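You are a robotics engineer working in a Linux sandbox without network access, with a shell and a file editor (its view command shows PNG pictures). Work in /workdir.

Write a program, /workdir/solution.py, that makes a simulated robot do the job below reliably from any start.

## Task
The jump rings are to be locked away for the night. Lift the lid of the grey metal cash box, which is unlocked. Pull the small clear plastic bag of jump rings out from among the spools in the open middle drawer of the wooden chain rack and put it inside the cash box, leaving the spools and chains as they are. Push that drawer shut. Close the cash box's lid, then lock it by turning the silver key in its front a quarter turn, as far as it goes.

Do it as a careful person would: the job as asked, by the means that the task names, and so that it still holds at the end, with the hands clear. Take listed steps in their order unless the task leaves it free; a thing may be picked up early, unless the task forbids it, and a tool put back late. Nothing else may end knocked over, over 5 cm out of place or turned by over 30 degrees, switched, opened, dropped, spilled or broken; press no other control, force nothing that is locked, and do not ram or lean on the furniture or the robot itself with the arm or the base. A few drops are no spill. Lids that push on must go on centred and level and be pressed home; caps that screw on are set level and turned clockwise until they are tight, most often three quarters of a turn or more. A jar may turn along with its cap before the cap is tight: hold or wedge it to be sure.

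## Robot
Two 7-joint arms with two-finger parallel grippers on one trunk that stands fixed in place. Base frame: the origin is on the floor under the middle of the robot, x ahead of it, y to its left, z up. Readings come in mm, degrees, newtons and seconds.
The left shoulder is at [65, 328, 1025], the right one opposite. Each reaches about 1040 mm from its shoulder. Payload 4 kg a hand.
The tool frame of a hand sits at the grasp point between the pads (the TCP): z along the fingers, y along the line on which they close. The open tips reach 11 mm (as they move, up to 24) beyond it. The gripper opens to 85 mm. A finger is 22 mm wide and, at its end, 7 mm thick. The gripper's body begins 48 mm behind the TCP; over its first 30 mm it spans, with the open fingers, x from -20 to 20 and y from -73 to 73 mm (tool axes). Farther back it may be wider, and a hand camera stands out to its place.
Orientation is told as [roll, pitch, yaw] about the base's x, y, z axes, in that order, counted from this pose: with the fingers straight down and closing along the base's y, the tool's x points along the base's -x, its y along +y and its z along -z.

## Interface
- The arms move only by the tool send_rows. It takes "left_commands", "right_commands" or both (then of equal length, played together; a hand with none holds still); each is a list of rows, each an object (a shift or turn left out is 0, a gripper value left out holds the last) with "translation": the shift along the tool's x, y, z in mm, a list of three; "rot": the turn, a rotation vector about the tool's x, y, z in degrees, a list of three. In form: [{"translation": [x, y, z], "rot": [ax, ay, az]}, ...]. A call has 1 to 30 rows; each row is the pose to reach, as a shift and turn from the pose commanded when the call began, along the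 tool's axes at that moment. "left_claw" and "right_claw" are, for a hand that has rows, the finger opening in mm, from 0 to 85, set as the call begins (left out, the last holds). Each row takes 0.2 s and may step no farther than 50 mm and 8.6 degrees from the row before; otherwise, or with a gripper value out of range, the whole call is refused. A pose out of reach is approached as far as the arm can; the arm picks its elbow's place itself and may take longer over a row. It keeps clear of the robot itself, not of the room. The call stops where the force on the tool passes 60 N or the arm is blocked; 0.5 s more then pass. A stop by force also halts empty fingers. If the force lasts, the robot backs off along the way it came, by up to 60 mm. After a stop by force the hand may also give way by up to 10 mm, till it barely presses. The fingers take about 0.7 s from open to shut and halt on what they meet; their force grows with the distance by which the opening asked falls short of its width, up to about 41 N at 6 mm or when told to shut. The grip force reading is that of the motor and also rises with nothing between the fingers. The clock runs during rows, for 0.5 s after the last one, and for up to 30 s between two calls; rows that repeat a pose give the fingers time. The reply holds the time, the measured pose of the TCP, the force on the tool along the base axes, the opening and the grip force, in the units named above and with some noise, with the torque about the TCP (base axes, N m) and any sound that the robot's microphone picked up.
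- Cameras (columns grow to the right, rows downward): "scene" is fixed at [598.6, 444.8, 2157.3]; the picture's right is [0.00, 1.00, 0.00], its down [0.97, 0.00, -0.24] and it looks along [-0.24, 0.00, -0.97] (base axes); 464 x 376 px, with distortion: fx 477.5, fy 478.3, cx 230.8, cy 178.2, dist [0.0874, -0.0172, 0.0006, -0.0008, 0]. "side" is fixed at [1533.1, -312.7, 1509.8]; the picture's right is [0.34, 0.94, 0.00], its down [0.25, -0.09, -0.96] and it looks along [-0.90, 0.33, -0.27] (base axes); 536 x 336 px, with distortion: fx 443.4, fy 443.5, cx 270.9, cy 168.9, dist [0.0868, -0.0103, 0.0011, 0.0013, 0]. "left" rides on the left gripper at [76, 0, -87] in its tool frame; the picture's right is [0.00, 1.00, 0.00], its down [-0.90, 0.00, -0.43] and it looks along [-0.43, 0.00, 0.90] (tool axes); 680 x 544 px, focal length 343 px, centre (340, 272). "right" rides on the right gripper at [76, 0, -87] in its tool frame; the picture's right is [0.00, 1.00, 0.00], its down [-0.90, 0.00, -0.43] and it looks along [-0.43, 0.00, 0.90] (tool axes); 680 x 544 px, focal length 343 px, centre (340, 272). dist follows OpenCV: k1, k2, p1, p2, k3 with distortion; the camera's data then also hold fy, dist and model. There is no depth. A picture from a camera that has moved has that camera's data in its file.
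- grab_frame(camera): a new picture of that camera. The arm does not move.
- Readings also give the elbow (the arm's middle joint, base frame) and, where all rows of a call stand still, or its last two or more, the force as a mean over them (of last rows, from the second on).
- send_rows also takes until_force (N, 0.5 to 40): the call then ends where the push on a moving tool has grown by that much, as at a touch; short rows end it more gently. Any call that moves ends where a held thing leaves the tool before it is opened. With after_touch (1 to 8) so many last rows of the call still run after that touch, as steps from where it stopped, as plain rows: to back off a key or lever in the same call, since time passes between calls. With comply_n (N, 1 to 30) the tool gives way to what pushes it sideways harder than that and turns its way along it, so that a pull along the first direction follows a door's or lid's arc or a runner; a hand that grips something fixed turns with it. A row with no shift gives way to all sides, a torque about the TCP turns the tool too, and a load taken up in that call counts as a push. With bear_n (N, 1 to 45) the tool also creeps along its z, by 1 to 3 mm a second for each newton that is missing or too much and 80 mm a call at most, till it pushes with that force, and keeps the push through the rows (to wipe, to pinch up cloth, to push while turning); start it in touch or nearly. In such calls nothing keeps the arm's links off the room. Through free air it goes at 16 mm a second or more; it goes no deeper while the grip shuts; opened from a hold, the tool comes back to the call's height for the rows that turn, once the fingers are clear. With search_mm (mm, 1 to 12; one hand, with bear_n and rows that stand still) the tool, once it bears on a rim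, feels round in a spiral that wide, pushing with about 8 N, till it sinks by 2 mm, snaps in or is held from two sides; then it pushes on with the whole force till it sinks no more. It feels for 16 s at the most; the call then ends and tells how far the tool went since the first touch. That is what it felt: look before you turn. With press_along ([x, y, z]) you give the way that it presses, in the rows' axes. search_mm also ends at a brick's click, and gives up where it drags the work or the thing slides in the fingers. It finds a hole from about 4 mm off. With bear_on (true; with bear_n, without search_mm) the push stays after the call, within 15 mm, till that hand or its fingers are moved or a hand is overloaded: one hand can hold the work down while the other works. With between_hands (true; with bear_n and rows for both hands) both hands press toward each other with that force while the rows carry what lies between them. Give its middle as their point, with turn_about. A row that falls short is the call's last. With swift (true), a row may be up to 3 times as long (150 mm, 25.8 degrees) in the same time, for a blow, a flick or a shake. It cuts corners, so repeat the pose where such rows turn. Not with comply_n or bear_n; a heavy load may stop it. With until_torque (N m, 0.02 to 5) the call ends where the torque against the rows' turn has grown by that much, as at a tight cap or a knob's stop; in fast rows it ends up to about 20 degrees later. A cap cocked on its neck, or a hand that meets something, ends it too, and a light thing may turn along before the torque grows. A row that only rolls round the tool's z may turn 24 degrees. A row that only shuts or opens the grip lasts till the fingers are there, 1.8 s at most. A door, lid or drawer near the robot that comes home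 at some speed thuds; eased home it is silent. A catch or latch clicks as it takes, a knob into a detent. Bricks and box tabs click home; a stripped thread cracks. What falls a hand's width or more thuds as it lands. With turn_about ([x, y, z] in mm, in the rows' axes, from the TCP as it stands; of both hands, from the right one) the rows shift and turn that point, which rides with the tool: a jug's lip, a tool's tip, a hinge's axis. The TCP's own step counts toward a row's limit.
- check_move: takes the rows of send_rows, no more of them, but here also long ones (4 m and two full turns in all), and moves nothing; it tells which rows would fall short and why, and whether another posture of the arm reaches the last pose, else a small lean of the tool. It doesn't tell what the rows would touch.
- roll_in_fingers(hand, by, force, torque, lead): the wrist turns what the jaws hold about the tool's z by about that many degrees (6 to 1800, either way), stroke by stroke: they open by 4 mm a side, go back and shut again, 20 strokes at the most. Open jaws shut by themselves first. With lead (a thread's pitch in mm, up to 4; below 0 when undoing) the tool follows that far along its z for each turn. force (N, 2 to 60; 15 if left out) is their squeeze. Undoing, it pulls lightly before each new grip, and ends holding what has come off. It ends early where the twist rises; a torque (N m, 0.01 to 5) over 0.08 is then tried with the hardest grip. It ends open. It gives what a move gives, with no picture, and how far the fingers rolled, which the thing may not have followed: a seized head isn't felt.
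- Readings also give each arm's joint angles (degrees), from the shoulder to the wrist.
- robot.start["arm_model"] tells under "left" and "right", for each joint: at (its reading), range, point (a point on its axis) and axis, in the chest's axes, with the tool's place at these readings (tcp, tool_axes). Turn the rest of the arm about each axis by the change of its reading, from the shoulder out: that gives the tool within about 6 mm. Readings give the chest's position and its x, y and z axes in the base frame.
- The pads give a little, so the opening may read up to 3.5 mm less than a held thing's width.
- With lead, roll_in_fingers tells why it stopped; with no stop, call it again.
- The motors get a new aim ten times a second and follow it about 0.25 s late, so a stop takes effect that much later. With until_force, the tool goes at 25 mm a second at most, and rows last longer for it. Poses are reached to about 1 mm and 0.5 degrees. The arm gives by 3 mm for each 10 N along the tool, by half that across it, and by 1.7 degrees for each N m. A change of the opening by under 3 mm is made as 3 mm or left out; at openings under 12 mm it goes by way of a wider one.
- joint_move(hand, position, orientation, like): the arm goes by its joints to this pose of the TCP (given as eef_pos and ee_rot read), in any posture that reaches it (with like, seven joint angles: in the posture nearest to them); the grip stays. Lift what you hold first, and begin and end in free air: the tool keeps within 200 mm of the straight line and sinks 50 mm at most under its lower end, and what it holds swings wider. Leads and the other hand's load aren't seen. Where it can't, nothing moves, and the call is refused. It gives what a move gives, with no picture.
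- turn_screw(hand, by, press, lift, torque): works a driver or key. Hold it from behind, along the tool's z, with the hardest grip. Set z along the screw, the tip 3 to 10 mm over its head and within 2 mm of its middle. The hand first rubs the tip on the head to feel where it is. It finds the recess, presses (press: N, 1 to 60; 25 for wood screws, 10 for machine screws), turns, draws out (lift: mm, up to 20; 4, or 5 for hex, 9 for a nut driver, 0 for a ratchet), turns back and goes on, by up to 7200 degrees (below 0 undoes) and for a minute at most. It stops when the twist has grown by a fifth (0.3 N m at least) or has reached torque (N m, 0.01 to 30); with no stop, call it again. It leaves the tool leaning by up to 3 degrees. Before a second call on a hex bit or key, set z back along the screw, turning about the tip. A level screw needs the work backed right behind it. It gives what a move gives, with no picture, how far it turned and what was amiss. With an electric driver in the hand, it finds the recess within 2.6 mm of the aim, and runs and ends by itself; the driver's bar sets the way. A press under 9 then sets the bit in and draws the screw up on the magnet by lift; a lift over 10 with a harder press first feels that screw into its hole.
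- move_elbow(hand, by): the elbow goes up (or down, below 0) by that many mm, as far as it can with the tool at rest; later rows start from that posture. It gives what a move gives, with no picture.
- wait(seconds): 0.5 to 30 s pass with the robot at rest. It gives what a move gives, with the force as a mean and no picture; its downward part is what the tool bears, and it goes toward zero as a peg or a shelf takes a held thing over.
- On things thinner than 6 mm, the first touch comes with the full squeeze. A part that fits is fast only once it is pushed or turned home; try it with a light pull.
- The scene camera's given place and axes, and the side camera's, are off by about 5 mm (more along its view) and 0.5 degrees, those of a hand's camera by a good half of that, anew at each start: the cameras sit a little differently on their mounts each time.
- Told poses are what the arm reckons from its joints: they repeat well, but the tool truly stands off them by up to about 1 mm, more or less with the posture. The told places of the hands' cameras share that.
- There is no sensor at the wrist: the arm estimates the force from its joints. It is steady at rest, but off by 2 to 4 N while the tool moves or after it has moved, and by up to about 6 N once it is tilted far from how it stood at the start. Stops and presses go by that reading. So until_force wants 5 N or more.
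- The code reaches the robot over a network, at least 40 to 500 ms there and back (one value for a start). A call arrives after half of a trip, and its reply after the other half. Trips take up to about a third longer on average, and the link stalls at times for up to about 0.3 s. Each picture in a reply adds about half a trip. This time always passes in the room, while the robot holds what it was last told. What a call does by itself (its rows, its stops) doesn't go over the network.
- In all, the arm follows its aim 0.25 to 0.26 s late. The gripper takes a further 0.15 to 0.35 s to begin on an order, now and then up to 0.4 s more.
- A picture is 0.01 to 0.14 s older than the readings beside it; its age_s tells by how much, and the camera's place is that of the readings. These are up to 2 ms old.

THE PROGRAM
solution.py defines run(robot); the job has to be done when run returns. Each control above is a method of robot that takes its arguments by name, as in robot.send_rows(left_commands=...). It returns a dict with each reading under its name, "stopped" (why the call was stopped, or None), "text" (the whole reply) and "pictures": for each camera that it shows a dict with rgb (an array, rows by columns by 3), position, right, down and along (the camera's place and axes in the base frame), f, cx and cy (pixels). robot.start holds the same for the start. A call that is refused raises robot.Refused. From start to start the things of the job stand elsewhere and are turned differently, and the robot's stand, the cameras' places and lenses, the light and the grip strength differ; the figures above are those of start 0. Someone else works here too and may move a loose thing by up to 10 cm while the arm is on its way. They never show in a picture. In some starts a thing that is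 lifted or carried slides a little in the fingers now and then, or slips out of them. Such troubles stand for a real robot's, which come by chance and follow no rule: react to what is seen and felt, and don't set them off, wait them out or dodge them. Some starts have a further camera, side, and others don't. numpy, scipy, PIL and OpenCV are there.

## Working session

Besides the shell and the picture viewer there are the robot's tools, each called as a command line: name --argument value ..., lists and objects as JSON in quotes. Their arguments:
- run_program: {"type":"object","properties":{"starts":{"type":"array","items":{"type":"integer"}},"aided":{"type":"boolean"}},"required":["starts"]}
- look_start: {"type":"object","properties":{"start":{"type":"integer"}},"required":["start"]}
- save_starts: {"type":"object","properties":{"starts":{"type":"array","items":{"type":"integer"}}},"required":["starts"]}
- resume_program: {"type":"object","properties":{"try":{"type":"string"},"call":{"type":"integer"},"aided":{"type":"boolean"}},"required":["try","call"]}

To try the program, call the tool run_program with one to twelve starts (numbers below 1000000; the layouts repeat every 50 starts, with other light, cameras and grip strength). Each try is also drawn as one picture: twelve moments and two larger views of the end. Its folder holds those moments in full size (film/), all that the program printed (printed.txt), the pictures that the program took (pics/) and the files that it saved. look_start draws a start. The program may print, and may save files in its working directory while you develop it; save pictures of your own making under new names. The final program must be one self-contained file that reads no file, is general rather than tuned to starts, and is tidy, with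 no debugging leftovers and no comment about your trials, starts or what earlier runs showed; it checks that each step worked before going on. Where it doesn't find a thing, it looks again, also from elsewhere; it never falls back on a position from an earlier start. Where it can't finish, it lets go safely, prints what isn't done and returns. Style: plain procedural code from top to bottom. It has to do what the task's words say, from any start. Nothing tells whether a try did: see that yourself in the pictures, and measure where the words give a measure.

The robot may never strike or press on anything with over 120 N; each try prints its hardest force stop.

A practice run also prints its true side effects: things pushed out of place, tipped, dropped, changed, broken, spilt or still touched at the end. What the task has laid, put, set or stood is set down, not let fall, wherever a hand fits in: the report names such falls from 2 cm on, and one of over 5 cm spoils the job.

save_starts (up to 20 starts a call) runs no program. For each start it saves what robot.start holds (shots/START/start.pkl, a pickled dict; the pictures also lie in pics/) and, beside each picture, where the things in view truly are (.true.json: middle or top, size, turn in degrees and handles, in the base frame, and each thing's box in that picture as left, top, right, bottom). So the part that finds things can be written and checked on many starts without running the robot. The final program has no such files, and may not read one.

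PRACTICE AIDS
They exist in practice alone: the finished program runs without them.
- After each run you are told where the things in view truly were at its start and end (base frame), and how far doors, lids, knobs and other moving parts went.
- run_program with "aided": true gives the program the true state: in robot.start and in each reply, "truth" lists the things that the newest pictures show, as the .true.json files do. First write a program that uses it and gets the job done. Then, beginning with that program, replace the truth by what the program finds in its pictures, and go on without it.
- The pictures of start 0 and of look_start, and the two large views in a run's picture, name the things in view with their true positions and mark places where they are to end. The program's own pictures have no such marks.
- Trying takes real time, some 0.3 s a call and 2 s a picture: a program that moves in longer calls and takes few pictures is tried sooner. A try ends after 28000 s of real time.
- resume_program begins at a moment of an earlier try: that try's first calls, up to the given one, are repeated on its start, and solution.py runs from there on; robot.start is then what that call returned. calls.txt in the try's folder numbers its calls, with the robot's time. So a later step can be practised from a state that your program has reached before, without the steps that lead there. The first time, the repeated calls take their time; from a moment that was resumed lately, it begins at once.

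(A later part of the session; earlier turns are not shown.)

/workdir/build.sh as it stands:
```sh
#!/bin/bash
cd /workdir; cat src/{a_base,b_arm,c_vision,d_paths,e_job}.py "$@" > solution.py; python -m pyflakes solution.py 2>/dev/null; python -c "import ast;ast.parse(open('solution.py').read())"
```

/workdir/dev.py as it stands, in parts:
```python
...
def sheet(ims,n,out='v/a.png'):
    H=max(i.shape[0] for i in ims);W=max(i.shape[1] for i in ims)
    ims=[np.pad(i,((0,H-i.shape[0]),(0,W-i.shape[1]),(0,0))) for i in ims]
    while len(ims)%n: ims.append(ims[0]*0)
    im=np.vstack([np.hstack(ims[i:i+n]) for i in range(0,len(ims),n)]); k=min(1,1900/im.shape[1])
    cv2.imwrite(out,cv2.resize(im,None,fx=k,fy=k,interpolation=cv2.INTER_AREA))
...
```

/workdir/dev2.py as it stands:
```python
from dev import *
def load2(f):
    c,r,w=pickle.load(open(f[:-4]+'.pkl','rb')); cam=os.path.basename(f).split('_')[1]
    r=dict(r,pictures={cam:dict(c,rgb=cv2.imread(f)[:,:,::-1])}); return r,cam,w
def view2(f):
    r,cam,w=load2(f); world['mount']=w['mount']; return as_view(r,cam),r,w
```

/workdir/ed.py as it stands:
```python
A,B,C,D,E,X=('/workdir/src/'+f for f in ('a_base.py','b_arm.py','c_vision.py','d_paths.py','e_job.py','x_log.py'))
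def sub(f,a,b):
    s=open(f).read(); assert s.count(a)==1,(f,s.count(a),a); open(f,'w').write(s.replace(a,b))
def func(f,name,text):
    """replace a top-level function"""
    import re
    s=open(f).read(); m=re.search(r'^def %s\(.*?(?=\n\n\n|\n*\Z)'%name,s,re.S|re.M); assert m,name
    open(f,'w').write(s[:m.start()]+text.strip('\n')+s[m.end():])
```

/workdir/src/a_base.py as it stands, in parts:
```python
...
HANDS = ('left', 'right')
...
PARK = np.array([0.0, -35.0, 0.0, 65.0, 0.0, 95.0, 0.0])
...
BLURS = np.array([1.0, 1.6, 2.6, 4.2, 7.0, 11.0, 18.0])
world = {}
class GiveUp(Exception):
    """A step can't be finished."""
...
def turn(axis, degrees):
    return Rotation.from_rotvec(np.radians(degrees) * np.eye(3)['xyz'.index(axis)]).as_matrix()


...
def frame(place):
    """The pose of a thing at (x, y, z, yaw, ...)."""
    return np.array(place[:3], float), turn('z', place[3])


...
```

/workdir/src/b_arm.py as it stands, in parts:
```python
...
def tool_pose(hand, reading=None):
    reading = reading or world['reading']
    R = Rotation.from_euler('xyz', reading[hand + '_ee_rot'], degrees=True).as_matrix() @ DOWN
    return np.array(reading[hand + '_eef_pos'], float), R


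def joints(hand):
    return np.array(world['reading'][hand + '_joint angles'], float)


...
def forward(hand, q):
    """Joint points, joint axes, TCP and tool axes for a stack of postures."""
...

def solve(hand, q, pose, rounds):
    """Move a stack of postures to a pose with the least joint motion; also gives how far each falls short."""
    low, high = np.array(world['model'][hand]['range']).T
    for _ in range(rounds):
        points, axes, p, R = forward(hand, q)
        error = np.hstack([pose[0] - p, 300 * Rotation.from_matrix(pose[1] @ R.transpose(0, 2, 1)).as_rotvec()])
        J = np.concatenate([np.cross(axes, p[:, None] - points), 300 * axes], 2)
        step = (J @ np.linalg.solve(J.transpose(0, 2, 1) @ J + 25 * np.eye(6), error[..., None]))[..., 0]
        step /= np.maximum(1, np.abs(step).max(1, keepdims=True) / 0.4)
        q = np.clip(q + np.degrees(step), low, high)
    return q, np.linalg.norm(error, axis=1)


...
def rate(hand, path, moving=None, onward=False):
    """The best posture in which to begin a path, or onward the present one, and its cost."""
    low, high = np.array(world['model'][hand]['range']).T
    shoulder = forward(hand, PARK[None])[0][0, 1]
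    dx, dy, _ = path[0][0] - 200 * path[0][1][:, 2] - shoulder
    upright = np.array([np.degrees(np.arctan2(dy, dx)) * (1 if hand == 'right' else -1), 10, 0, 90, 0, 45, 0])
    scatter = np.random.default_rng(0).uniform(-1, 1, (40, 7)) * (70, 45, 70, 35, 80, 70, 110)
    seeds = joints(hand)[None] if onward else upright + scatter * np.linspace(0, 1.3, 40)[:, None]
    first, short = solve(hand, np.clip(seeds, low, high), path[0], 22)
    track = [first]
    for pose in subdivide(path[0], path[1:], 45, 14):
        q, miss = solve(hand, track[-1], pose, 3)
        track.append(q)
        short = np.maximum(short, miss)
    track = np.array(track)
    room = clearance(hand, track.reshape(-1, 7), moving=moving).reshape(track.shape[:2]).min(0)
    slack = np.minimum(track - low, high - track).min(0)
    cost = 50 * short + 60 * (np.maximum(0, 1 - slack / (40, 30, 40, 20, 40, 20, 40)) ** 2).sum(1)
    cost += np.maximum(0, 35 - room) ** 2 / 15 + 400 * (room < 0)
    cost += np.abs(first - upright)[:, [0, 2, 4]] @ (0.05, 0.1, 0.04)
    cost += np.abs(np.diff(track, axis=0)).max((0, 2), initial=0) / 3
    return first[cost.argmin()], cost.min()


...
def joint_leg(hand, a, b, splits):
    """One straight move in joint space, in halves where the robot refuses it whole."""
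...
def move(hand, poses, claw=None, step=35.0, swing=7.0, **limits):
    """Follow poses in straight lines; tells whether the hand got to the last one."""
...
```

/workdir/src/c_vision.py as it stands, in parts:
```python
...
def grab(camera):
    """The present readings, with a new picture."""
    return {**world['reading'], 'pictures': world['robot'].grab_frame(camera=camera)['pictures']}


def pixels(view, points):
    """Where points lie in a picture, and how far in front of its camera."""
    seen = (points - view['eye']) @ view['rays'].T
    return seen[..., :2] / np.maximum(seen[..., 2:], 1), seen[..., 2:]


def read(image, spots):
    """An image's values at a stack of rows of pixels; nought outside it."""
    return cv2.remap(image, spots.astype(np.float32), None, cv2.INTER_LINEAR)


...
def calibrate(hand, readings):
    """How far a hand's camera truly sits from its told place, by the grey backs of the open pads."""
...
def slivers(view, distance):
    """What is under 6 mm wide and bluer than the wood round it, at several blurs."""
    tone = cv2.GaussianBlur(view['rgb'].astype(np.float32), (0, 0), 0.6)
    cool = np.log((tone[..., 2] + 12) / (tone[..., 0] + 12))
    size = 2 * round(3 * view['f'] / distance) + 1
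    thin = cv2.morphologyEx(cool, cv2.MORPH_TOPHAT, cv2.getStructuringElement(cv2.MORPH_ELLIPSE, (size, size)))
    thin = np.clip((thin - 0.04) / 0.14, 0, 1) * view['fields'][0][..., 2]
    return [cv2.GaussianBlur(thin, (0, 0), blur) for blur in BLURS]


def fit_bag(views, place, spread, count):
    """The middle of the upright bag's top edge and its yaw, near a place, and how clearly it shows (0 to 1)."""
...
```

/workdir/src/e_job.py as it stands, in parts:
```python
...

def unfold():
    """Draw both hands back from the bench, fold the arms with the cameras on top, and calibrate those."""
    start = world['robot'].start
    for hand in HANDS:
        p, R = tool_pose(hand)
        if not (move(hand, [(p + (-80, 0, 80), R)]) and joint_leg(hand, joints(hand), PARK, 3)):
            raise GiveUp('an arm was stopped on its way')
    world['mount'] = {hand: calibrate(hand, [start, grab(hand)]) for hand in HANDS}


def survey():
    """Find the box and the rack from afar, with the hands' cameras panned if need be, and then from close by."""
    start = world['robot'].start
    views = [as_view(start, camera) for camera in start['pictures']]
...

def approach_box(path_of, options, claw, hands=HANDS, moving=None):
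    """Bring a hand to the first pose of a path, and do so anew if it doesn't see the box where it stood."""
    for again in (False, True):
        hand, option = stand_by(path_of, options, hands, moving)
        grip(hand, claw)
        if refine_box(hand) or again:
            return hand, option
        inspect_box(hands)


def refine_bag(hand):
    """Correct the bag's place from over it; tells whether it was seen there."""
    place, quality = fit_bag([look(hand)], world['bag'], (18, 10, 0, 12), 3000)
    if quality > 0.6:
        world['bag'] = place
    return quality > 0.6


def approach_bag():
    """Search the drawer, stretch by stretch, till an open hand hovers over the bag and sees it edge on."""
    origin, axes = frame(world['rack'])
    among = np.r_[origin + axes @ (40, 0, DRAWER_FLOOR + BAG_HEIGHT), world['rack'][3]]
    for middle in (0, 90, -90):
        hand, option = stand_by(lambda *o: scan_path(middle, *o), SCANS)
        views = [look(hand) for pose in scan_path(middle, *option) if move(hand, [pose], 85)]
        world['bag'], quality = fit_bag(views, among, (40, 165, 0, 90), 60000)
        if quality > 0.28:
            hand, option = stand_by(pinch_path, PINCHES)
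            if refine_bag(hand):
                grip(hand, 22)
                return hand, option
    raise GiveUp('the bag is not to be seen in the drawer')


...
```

```bash
cd /workdir && python - <<'E'
from ed import *
func(E,'unfold','''
def unfold():
    """Draw both hands up and toward their shoulders, fold the arms with the cameras on top, and calibrate those."""
    for hand in HANDS:
        p, R = tool_pose(hand)
        outward = (p - shoulder_of(hand)) * (1, 1, 0)
        outward /= np.linalg.norm(outward)
        tipped = Rotation.from_rotvec(np.cross(outward, (0, 0, 8)), degrees=True).as_matrix() @ R
        move(hand, [(p - 80 * outward + (0, 0, 80), tipped)])
        if world['reading']['stopped'] or not joint_leg(hand, joints(hand), PARK, 3):
            raise GiveUp('an arm was stopped on its way')
    world['mount'] = {hand: calibrate(hand, [world['robot'].start, grab(hand)]) for hand in HANDS}
''')
sub(B,"""    shoulder = forward(hand, PARK[None])[0][0, 1]
    dx, dy, _ = path[0][0] - 200 * path[0][1][:, 2] - shoulder
""","""    dx, dy, _ = path[0][0] - 200 * path[0][1][:, 2] - shoulder_of(hand)
""")
sub(B,'''def solve(hand, q, pose, rounds):''','''def shoulder_of(hand):
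    return forward(hand, PARK[None])[0][0, 1]


def solve(hand, q, pose, rounds):''')
E
cat > /tmp/v.py <<'E'
from dev2 import *
ims=[]
for run in ('017_start236','017_start241'):
  for f in sorted(glob.glob('runs/%s/*refinebag.png'%run)):
    v,r,w=view2(f); t=w['true']['bag']
    place,q=fit_bag([v],w['bag'],(18,10,0,12),3000)
    o,A=frame(place); pts=o+np.array([(x,0,-z) for x in (-21,21) for z in (0,17)])@A.T
    o2,A2=frame(t); pts2=o2+np.array([(x,0,-z) for x in (-21,21) for z in (0,17)])@A2.T
    k=3; im=cv2.resize(v['rgb'][:,:,::-1],None,fx=k,fy=k,interpolation=cv2.INTER_CUBIC)
    for P,c in((pts,(0,0,255)),(pts2,(0,255,0))):
        for u in pixels(v,P)[0]: cv2.circle(im,tuple(int(x) for x in (u+.5)*k),3,c,-1)
    cu,cv=(pixels(v,o2[None])[0][0]*k).astype(int); ims.append(im[max(0,cv-200):cv+260,cu-180:cu+180]); print(f[-55:],q)
sheet(ims,4,'/tmp/a.png')
E
PYTHONPATH=. python /tmp/v.py
```

```text
Traceback (most recent call last):
  File "/tmp/v.py", line 1, in <module>
    from dev2 import *
  File "/workdir/dev2.py", line 1, in <module>
    from dev import *
  File "/workdir/dev.py", line 2, in <module>
    exec(''.join(open('/workdir/src/'+f).read() for f in ('a_base.py','b_arm.py','c_vision.py','d_paths.py')))
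    ~~~~^^^^^^^^^^^^^^^^^^^^^^^^^^^^^^^^^^^^^^^^^^^^^^^^^^^^^^^^^^^^^^^^^^^^^^^^^^^^^^^^^^^^^^^^^^^^^^^^^^^^^^
  File "<string>", line 9, in <module>
ModuleNotFoundError: No module named 'cv2'
```

View /tmp/a.png

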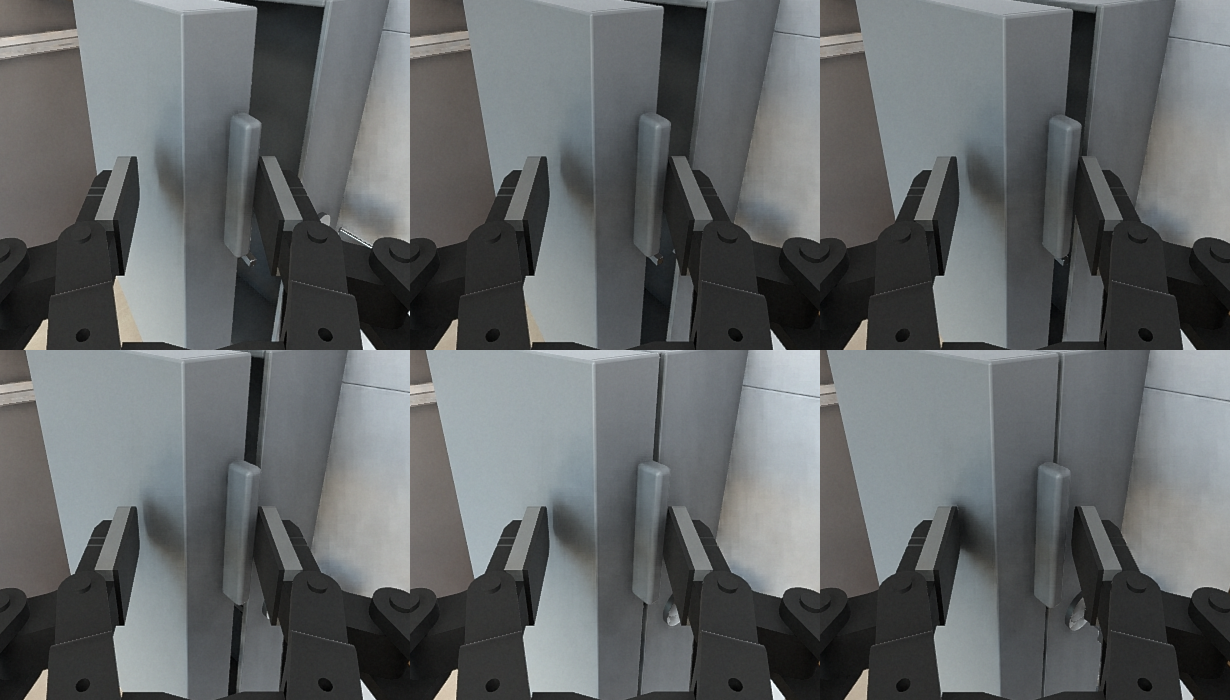

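```bash
cd /workdir && cp /tmp/v.py tmpv.py && python tmpv.py
```

```text
rt236/15_left_stowbag-takebag-approachbag-refinebag.png 0.4820525
rt236/19_left_stowbag-takebag-approachbag-refinebag.png 0.8833241
runs/017_start236/20_left_stowbag-takebag-refinebag.png 0.77800524
rt241/15_left_stowbag-takebag-approachbag-refinebag.png 0.85339
runs/017_start241/16_left_stowbag-takebag-refinebag.png 0.5631768
rt241/20_left_stowbag-takebag-approachbag-refinebag.png 0.8308596
runs/017_start241/21_left_stowbag-takebag-refinebag.png 0.83953315
```

View /tmp/a.png

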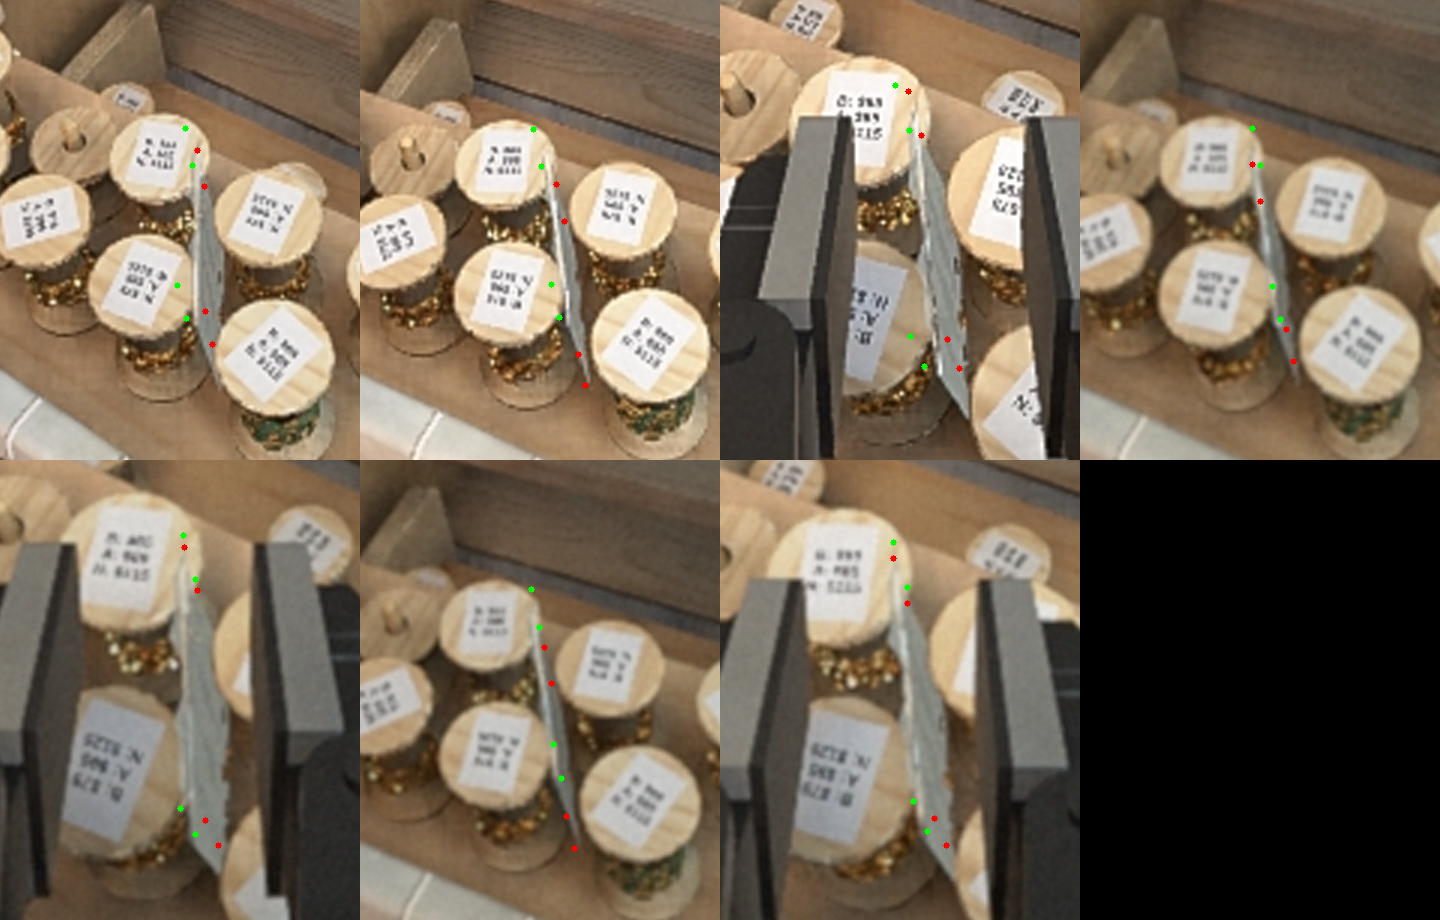

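```bash
cd /workdir && cat > tbag2.py <<'E'
from dev2 import *
import multiprocessing as mp
cv2.setNumThreads(1)
WID=[6]
def slivers(view, distance):
    tone = cv2.GaussianBlur(view['rgb'].astype(np.float32), (0, 0), 0.6)
    cool = np.log((tone[..., 2] + 12) / (tone[..., 0] + 12))
    size = 2 * round(WID[0]/2 * view['f'] / distance) + 1
    thin = cv2.morphologyEx(cool, cv2.MORPH_TOPHAT, cv2.getStructuringElement(cv2.MORPH_ELLIPSE, (size, size)))
    thin = np.clip((thin - 0.04) / 0.14, 0, 1) * view['fields'][0][..., 2]
    return [cv2.GaussianBlur(thin, (0, 0), blur) for blur in BLURS]
def one(f):
    v,r,w=view2(f); t=w['true']['bag']; out=[]
    for wid in (6,8,10,12):
        WID[0]=wid
        place,q=fit_bag([v],w['bag'],(18,10,0,12),3000); e=place-t; e[:3]=e[:3]@turn('z',t[3])
        neg=max(fit_bag([v],w['bag']+np.r_[turn('z',t[3])@(0,dy,0),0],(18,10,0,12),1500)[1] for dy in (-45,-25,25,45)) if 'approachbag' in f else 0
        out.append((q,neg,*e[[0,1,3]]))
    return f,w['rack'][3]<-30,out
fs=[f for f in sorted(glob.glob('runs/01[257]_*/*refinebag.png')) if not ('015_start212' in f)]
with mp.Pool(os.cpu_count()) as P: R=P.map(one,fs)
np.set_printoptions(precision=2)
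for hover in (1,0):
  for far in (0,1):
    a=np.array([o for f,fa,o in R if ('approachbag' in f)==hover and fa==far]); print('hover' if hover else 'close','far' if far else 'near',len(a))
    for i,wid in enumerate((6,8,10,12)): print('  ',wid,'q min %.2f mean %.2f  neg max %.2f'%(a[:,i,0].min(),a[:,i,0].mean(),a[:,i,1].max()),'err mean',a[:,i,2:].mean(0),'max',np.abs(a[:,i,2:]).max(0))
E
time python tbag2.py; nproc
```

```text
hover near 23
   6 q min 0.85 mean 0.94  neg max 0.26 err mean [-0.21 -0.    0.77] max [3.   2.76 2.49]
   8 q min 0.85 mean 0.94  neg max 0.26 err mean [-0.21 -0.    0.77] max [3.   2.76 2.49]
   10 q min 0.85 mean 0.94  neg max 0.26 err mean [-0.21 -0.    0.77] max [3.   2.76 2.49]
   12 q min 0.85 mean 0.94  neg max 0.26 err mean [-0.21 -0.    0.77] max [3.   2.76 2.49]
hover far 9
   6 q min 0.48 mean 0.81  neg max 0.32 err mean [-9.52 -1.05  2.31] max [16.34  4.65  5.16]
   8 q min 0.48 mean 0.81  neg max 0.32 err mean [-9.52 -1.05  2.31] max [16.34  4.65  5.16]
   10 q min 0.48 mean 0.81  neg max 0.32 err mean [-9.52 -1.05  2.31] max [16.34  4.65  5.16]
   12 q min 0.48 mean 0.81  neg max 0.32 err mean [-9.52 -1.05  2.31] max [16.34  4.65  5.16]
close near 23
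   6 q min 0.90 mean 0.93  neg max 0.00 err mean [ 1.09 -0.01  0.61] max [3.86 2.4  1.88]
   8 q min 0.90 mean 0.93  neg max 0.00 err mean [ 1.09 -0.01  0.61] max [3.86 2.4  1.88]
   10 q min 0.90 mean 0.93  neg max 0.00 err mean [ 1.09 -0.01  0.61] max [3.86 2.4  1.88]
   12 q min 0.90 mean 0.93  neg max 0.00 err mean [ 1.09 -0.01  0.61] max [3.86 2.4  1.88]
close far 8
   6 q min 0.56 mean 0.84  neg max 0.00 err mean [-1.16 -1.06  3.39] max [2.35 3.68 4.53]
   8 q min 0.56 mean 0.84  neg max 0.00 err mean [-1.16 -1.06  3.39] max [2.35 3.68 4.53]
   10 q min 0.56 mean 0.84  neg max 0.00 err mean [-1.16 -1.06  3.39] max [2.35 3.68 4.53]
   12 q min 0.56 mean 0.84  neg max 0.00 err mean [-1.16 -1.06  3.39] max [2.35 3.68 4.53]
2
real	0m27.710s
user	0m49.566s
sys	0m1.346s
```

```bash
cd /workdir && sed -i 's/^def one(f):/import dev; dev.slivers=slivers\ndef one(f):/' tbag2.py && python tbag2.py
```

```text
hover near 23
   6 q min 0.85 mean 0.94  neg max 0.26 err mean [-0.21 -0.    0.77] max [3.   2.76 2.49]
   8 q min 0.89 mean 0.94  neg max 0.30 err mean [-0.23  0.01  0.72] max [3.04 2.72 2.18]
   10 q min 0.90 mean 0.95  neg max 0.38 err mean [-0.2   0.01  0.55] max [2.97 2.69 1.41]
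   12 q min 0.61 mean 0.93  neg max 0.64 err mean [0.52 0.45 0.01] max [15.35 12.21 10.85]
hover far 9
   6 q min 0.48 mean 0.81  neg max 0.32 err mean [-9.52 -1.05  2.31] max [16.34  4.65  5.16]
   8 q min 0.87 mean 0.90  neg max 0.46 err mean [-10.54  -1.18   1.04] max [16.32  4.85  3.41]
   10 q min 0.87 mean 0.90  neg max 0.53 err mean [-10.26  -1.12   1.08] max [15.98  4.56  3.48]
   12 q min 0.88 mean 0.90  neg max 0.66 err mean [-10.55  -1.22   0.55] max [15.69  4.5   3.55]
close near 23
   6 q min 0.90 mean 0.93  neg max 0.00 err mean [ 1.09 -0.01  0.61] max [3.86 2.4  1.88]
   8 q min 0.90 mean 0.93  neg max 0.00 err mean [ 1.14 -0.03  0.41] max [4.78 2.34 1.68]
   10 q min 0.90 mean 0.93  neg max 0.00 err mean [ 1.19 -0.01  0.37] max [5.2  2.38 1.56]
   12 q min 0.61 mean 0.88  neg max 0.00 err mean [3.28 0.48 2.46] max [13.01  5.08 13.97]
close far 8
   6 q min 0.56 mean 0.84  neg max 0.00 err mean [-1.16 -1.06  3.39] max [2.35 3.68 4.53]
   8 q min 0.93 mean 0.95  neg max 0.00 err mean [-2.42 -0.66  1.69] max [4.63 3.38 2.17]
   10 q min 0.93 mean 0.95  neg max 0.00 err mean [-2.17 -0.57  1.61] max [3.98 3.35 2.01]
   12 q min 0.92 mean 0.95  neg max 0.00 err mean [-2.16 -0.57  1.57] max [3.96 3.34 2.02]
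```

```bash
cd /workdir && cat > tbag3.py <<'E'
exec(open('tbag2.py').read().split('def one(f)')[0])
def one(fs):
    V=[view2(f) for f in fs]; w=V[0][2]; t=w['true']['bag']; out=[]
    o,A=frame(w['rack']); among=np.r_[o+A@(40,0,203),w['rack'][3]]
    for wid in (6,8):
        WID[0]=wid
        place,q=fit_bag([v[0] for v in V],among,(40,165,0,90),60000); e=place-t; e[:3]=e[:3]@turn('z',t[3])
        neg=fit_bag([v[0] for v in V],np.r_[o+A@(40,-85,203),w['rack'][3]],(40,80,0,90),30000)[1]
        out.append((q,neg,*e[[0,1,3]]))
    return w['rack'][3]<-30,out
fs=[sorted(glob.glob(d+'/*approachbag.png'))[:3] for d in sorted(glob.glob('runs/01[257]_*'))]
with mp.Pool(2) as P: R=P.map(one,[f for f in fs if f])
np.set_printoptions(precision=2)
for far in (0,1):
    a=np.array([o for fa,o in R if fa==far]); print('far' if far else 'near',len(a))
    for i,wid in enumerate((6,8)): print('  ',wid,'q min %.2f mean %.2f  neg max %.2f'%(a[:,i,0].min(),a[:,i,0].mean(),a[:,i,1].max()),'margin %.2f'%(a[:,i,0]-a[:,i,1]).min(),'err mean',a[:,i,2:].mean(0),'max',np.abs(a[:,i,2:]).max(0))
E
time python tbag3.py
```

```text
near 23
   6 q min 0.44 mean 0.65  neg max 0.30 margin 0.19 err mean [-0.84 -0.06  0.55] max [4.05 2.64 1.63]
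   8 q min 0.59 mean 0.71  neg max 0.62 margin 0.07 err mean [-1.07 -0.15  0.59] max [4.21 3.25 5.64]
far 8
   6 q min 0.39 mean 0.47  neg max 0.31 margin 0.10 err mean [-4.73  0.02  0.76] max [6.89 3.88 5.97]
   8 q min 0.56 mean 0.61  neg max 0.45 margin 0.19 err mean [-2.86  0.24  0.33] max [4.53 2.55 1.22]
real	1m8.009s
user	1m41.785s
sys	0m1.393s
```

```bash
cd /workdir && sed -i 's/(6,8)/(6.6,7)/g' tbag3.py && python tbag3.py; sed -i 's/(6,8,10,12)/(7,7.5)/g' tbag2.py && python tbag2.py
```

```text
near 23
   6.6 q min 0.60 mean 0.69  neg max 0.30 margin 0.35 err mean [-0.91  0.02  0.47] max [4.12 2.79 1.39]
   7 q min 0.60 mean 0.69  neg max 0.30 margin 0.35 err mean [-0.91  0.02  0.47] max [4.12 2.79 1.39]
far 8
   6.6 q min 0.51 mean 0.57  neg max 0.32 margin 0.21 err mean [-3.07 -0.04  1.28] max [6.83 4.08 5.42]
   7 q min 0.51 mean 0.57  neg max 0.32 margin 0.20 err mean [-3.07 -0.04  1.28] max [6.83 4.08 5.42]
hover near 23
   7 q min 0.88 mean 0.94  neg max 0.29 err mean [-0.24  0.    0.74] max [3.04 2.72 2.18]
   7.5 q min 0.88 mean 0.94  neg max 0.29 err mean [-0.22  0.01  0.73] max [3.04 2.72 2.18]
hover far 9
   7 q min 0.86 mean 0.89  neg max 0.42 err mean [-10.51  -1.21   1.22] max [16.35  5.07  3.54]
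   7.5 q min 0.86 mean 0.89  neg max 0.42 err mean [-10.51  -1.21   1.22] max [16.35  5.07  3.54]
close near 23
   7 q min 0.90 mean 0.93  neg max 0.00 err mean [ 1.14 -0.01  0.56] max [4.48 2.38 1.98]
   7.5 q min 0.90 mean 0.94  neg max 0.00 err mean [ 1.12 -0.02  0.51] max [4.48 2.34 1.98]
close far 8
   7 q min 0.79 mean 0.93  neg max 0.00 err mean [-2.09 -0.74  2.05] max [4.18 3.36 2.87]
   7.5 q min 0.79 mean 0.93  neg max 0.00 err mean [-2.09 -0.73  2.04] max [4.18 3.36 2.87]
```

```bash
cd /workdir && python - <<'E'
from ed import *
sub(C,"What is under 6 mm wide","What is under 7 mm wide")
sub(C,"size = 2 * round(3 * view['f']","size = 2 * round(3.5 * view['f']")
sub(E,"if quality > 0.28:","if quality > 0.36:")
sub(E,"(18, 10, 0, 12), 3000)","(22, 10, 0, 12), 4000)")
E
grep -l "held thing left" runs/*/log.txt runs/*/printed.txt; for f in $(grep -l "held thing left" runs/*/log.txt runs/*/printed.txt); do echo "== $f"; grep -E -B4 "held thing left" $f | grep -v -E "LOOK|FIT" | cut -c1-200 | head -8; done 2>/dev/null | head -70
```

```text
runs/009_start112/log.txt
runs/011_start162/log.txt
runs/012_start154/log.txt
runs/012_start164/log.txt
runs/015_start207/log.txt
runs/006_start1/printed.txt
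runs/008_start39/printed.txt
== runs/009_start112/log.txt
 33 s l t99 [ 962.8   94.4 1204.8] F [-0.9 -3.3 -5.3] w 1.6 q [15 54  2 26  0 33  7]  dq 1 
 34 s l t102 [ 896.8  117.3 1286.7] F [ 0.8  2.  -4.1] w 0.8 q [15 40  1 40  0 33  7]  dq 0 
PLAN <lambda> left (0, 0, -42, 42, 0) [15. 40.  1. 40.  0. 33.  7.]
 36 s l t108 [ 666.4 -205.5 1163.8] F [-1.3  1.6 -3.3] w 0.0 q [ 24  42 -18  49 -22  45  -2]  dq 6 ['heard: thud', 'stopped in row 20 (left hand): the held thing left the tool; the commanded pose is n
== runs/011_start162/log.txt
 67 s r t201 [ 727.6 -397.4 1167.2] F [-4.5  0.9  3.7] w 15.2 q [ -4  26 -26  87 -96 -57  -8] 
 68 s r t205 [ 635.9 -323.4 1164.9] F [-1.7  2.7 10.7] w 16.4 q [ 12  24 -24 111 -76 -79 -42] 
PLAN close_lid/inspect_box/stand_by right (0, 45) [ 45.  15.  -1.  78.  45.  84. -87.]
REFUSED joint_move it found no way there; nothing moved
 69 j r t208 [ 698.6 -179.6 1176.2] F [-1.6  0.3 -5.2] w 10.8 q [ 18  22 -20 100 -78 -53 -25] ['stopped (right hand): the held thing left the tool; the commanded pose is now the measured one']
== runs/012_start154/log.txt
 73 s l t187 [ 578.7 -156.3 1065.9] F [-0.7 -2.2 -1.8] w 44.7 q [64 43  5 60 48 64  5] 
 74 s l t192 [ 572.8 -158.  1029.6] F [-1.4 -2.1 10.8] w 47.2 q [66 44  7 65 50 61 -1] 
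 75 s l t193 [ 546.4 -160.3 1059.3] F [ 0.6  1.5 -2.2] w 44.3 q [66 42  5 62 47 66  2] ['stopped in row 4 (left hand): the held thing left the tool; the commanded pose is now the measured one']
== runs/012_start164/log.txt
 44 s r t135 [ 629.  -324.8 1117.4] F [ 0.5 -1.2 -0.4] w 0.8 q [-11  21  20  93 -67  70  18] 
 46 s r t139 [ 664.9 -282.1 1001.9] F [ 1.4 -0.3 -0.4] w 0.8 q [ -8  32  14 100 -79  58  33] 
 47 s r t141 [ 664.7 -282.3  994.1] F [ 1.1  0.9 -0.9] w 0.0 q [ -9  32  14 100 -80  58  34] ['stopped in row 6 (right hand): the held thing left the tool; the commanded pose is now the measured one']
== runs/015_start207/log.txt
PLAN stow_bag/lay_bag left (0, 30, -42, 5, 0) [ -6.  -1.  -2.  72.  14.  82. -26.]
 46 s l t128 [ 529.7   24.8 1141.4] F [-1.1  1.9 -1.5] w 0.7 q [  8   8 -21  96 -14  36 -60] 
 48 s l t130 [ 546.    11.  1082.7] F [-0.7  1.1 -1.4] w 0.0 q [ 10  14 -21 100 -12  26 -60] ['heard: thud', 'stopped in row 4 (left hand): the held thing left the tool; the commanded pose is now the 
== runs/006_start1/printed.txt
 left t 56.3 [549.4, 393.5, 1154.0] [-0.1, 30.0, -148.6] F [-0.7, -0.8, -0.9] T [0.19, 0.07, 0.14] w 1.1 14.5 q [0.7, 6.1, -2.2, 87.7, 18.8, 62.0, -39.5] None
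   TRUE small bag of jump rings {'centre': [561.0, 399.0, 1111.0], 'size': [42.0, 1.0, 63.0], 'yaw': 30.0, 'tilt': 2, 'foot_top_z': [1080.0, 1143.0]}
 left t 60.4 [529.7, 382.1, 1263.3] [-0.1, 29.9, -149.2] F [1.0, 1.0, -0.4] T [0.03, 0.31, -0.1] w 0.8 14.7 q [2.0, 5.1, -2.7, 68.7, 17.3, 81.6, -34.4] None
   TRUE small bag of jump rings {'centre': [541.0, 388.0, 1221.0], 'size': [42.0, 1.0, 63.0], 'yaw': 31.0, 'tilt': 1, 'foot_top_z': [1189.0, 1252.0]}
 left t 63.5 [524.9, 57.2, 1223.3] [-0.2, 38.3, 172.0] F [-1.2, -1.1, 0.0] T [0.28, -0.05, 0.1] w 0.0 18.1 q [22.7, 8.9, -23.4, 77.2, 28.3, 64.9, -42.2] stopped in row 10 (left hand): the held thing l
    ['heard: thud', 'stopped in row 10 (left hand): the held thing left the tool; the commanded pose is now the measured one']
--
 right t 112.2 [545.9, -140.7, 1093.4] [-49.7, -0.1, 97.2] F [-1.0, 0.2, 1.5] T [0.07, 0.49, -0.14] w 50.1 0.9 q [99.6, 42.1, 112.5, 117.3, -74.0, 44.3, -41.2] None
== runs/008_start39/printed.txt
 28 s l t92 [ 889.4   28.3 1156.4] F [-0.6 -0.8 -1.8] w 22.4 q [22 56  0 17  7 58 -9]  dq 1 
 30 s l t95 [ 889.4   28.2 1156.5] F [-0.8 -0.5 -1.3] w 0.9 q [22 56  0 17  7 58 -9]  dq 0 
 31 s l t96 [ 888.8   28.9 1178.4] F [-0.2  0.2 -1.9] w 0.0 q [ 22  51   1  25   8  50 -10]  dq 8 ['stopped in row 4 (left hand): the held thing left the tool; the commanded pose is now the measured o
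```

```bash
cd /workdir && ./build.sh src/x_log.py && cat > ev.py <<'E'
import subprocess,sys
out=subprocess.run(['python','stats.py']+sys.argv[1:],capture_output=True,text=True).stdout.split('\n')
for l in out:
    if l[:3].isdigit():
        if not l.endswith('[]'): print(l[:330])
    elif l: print(l[:58].strip().replace('refine_','r_').replace('approach_','a_').replace('inspect_','i_'),l[58:].split('mean')[0].replace('start',''),('max'+l.split('max')[1]) if 'max' in l else '')
E
```

```text
(no output)
```

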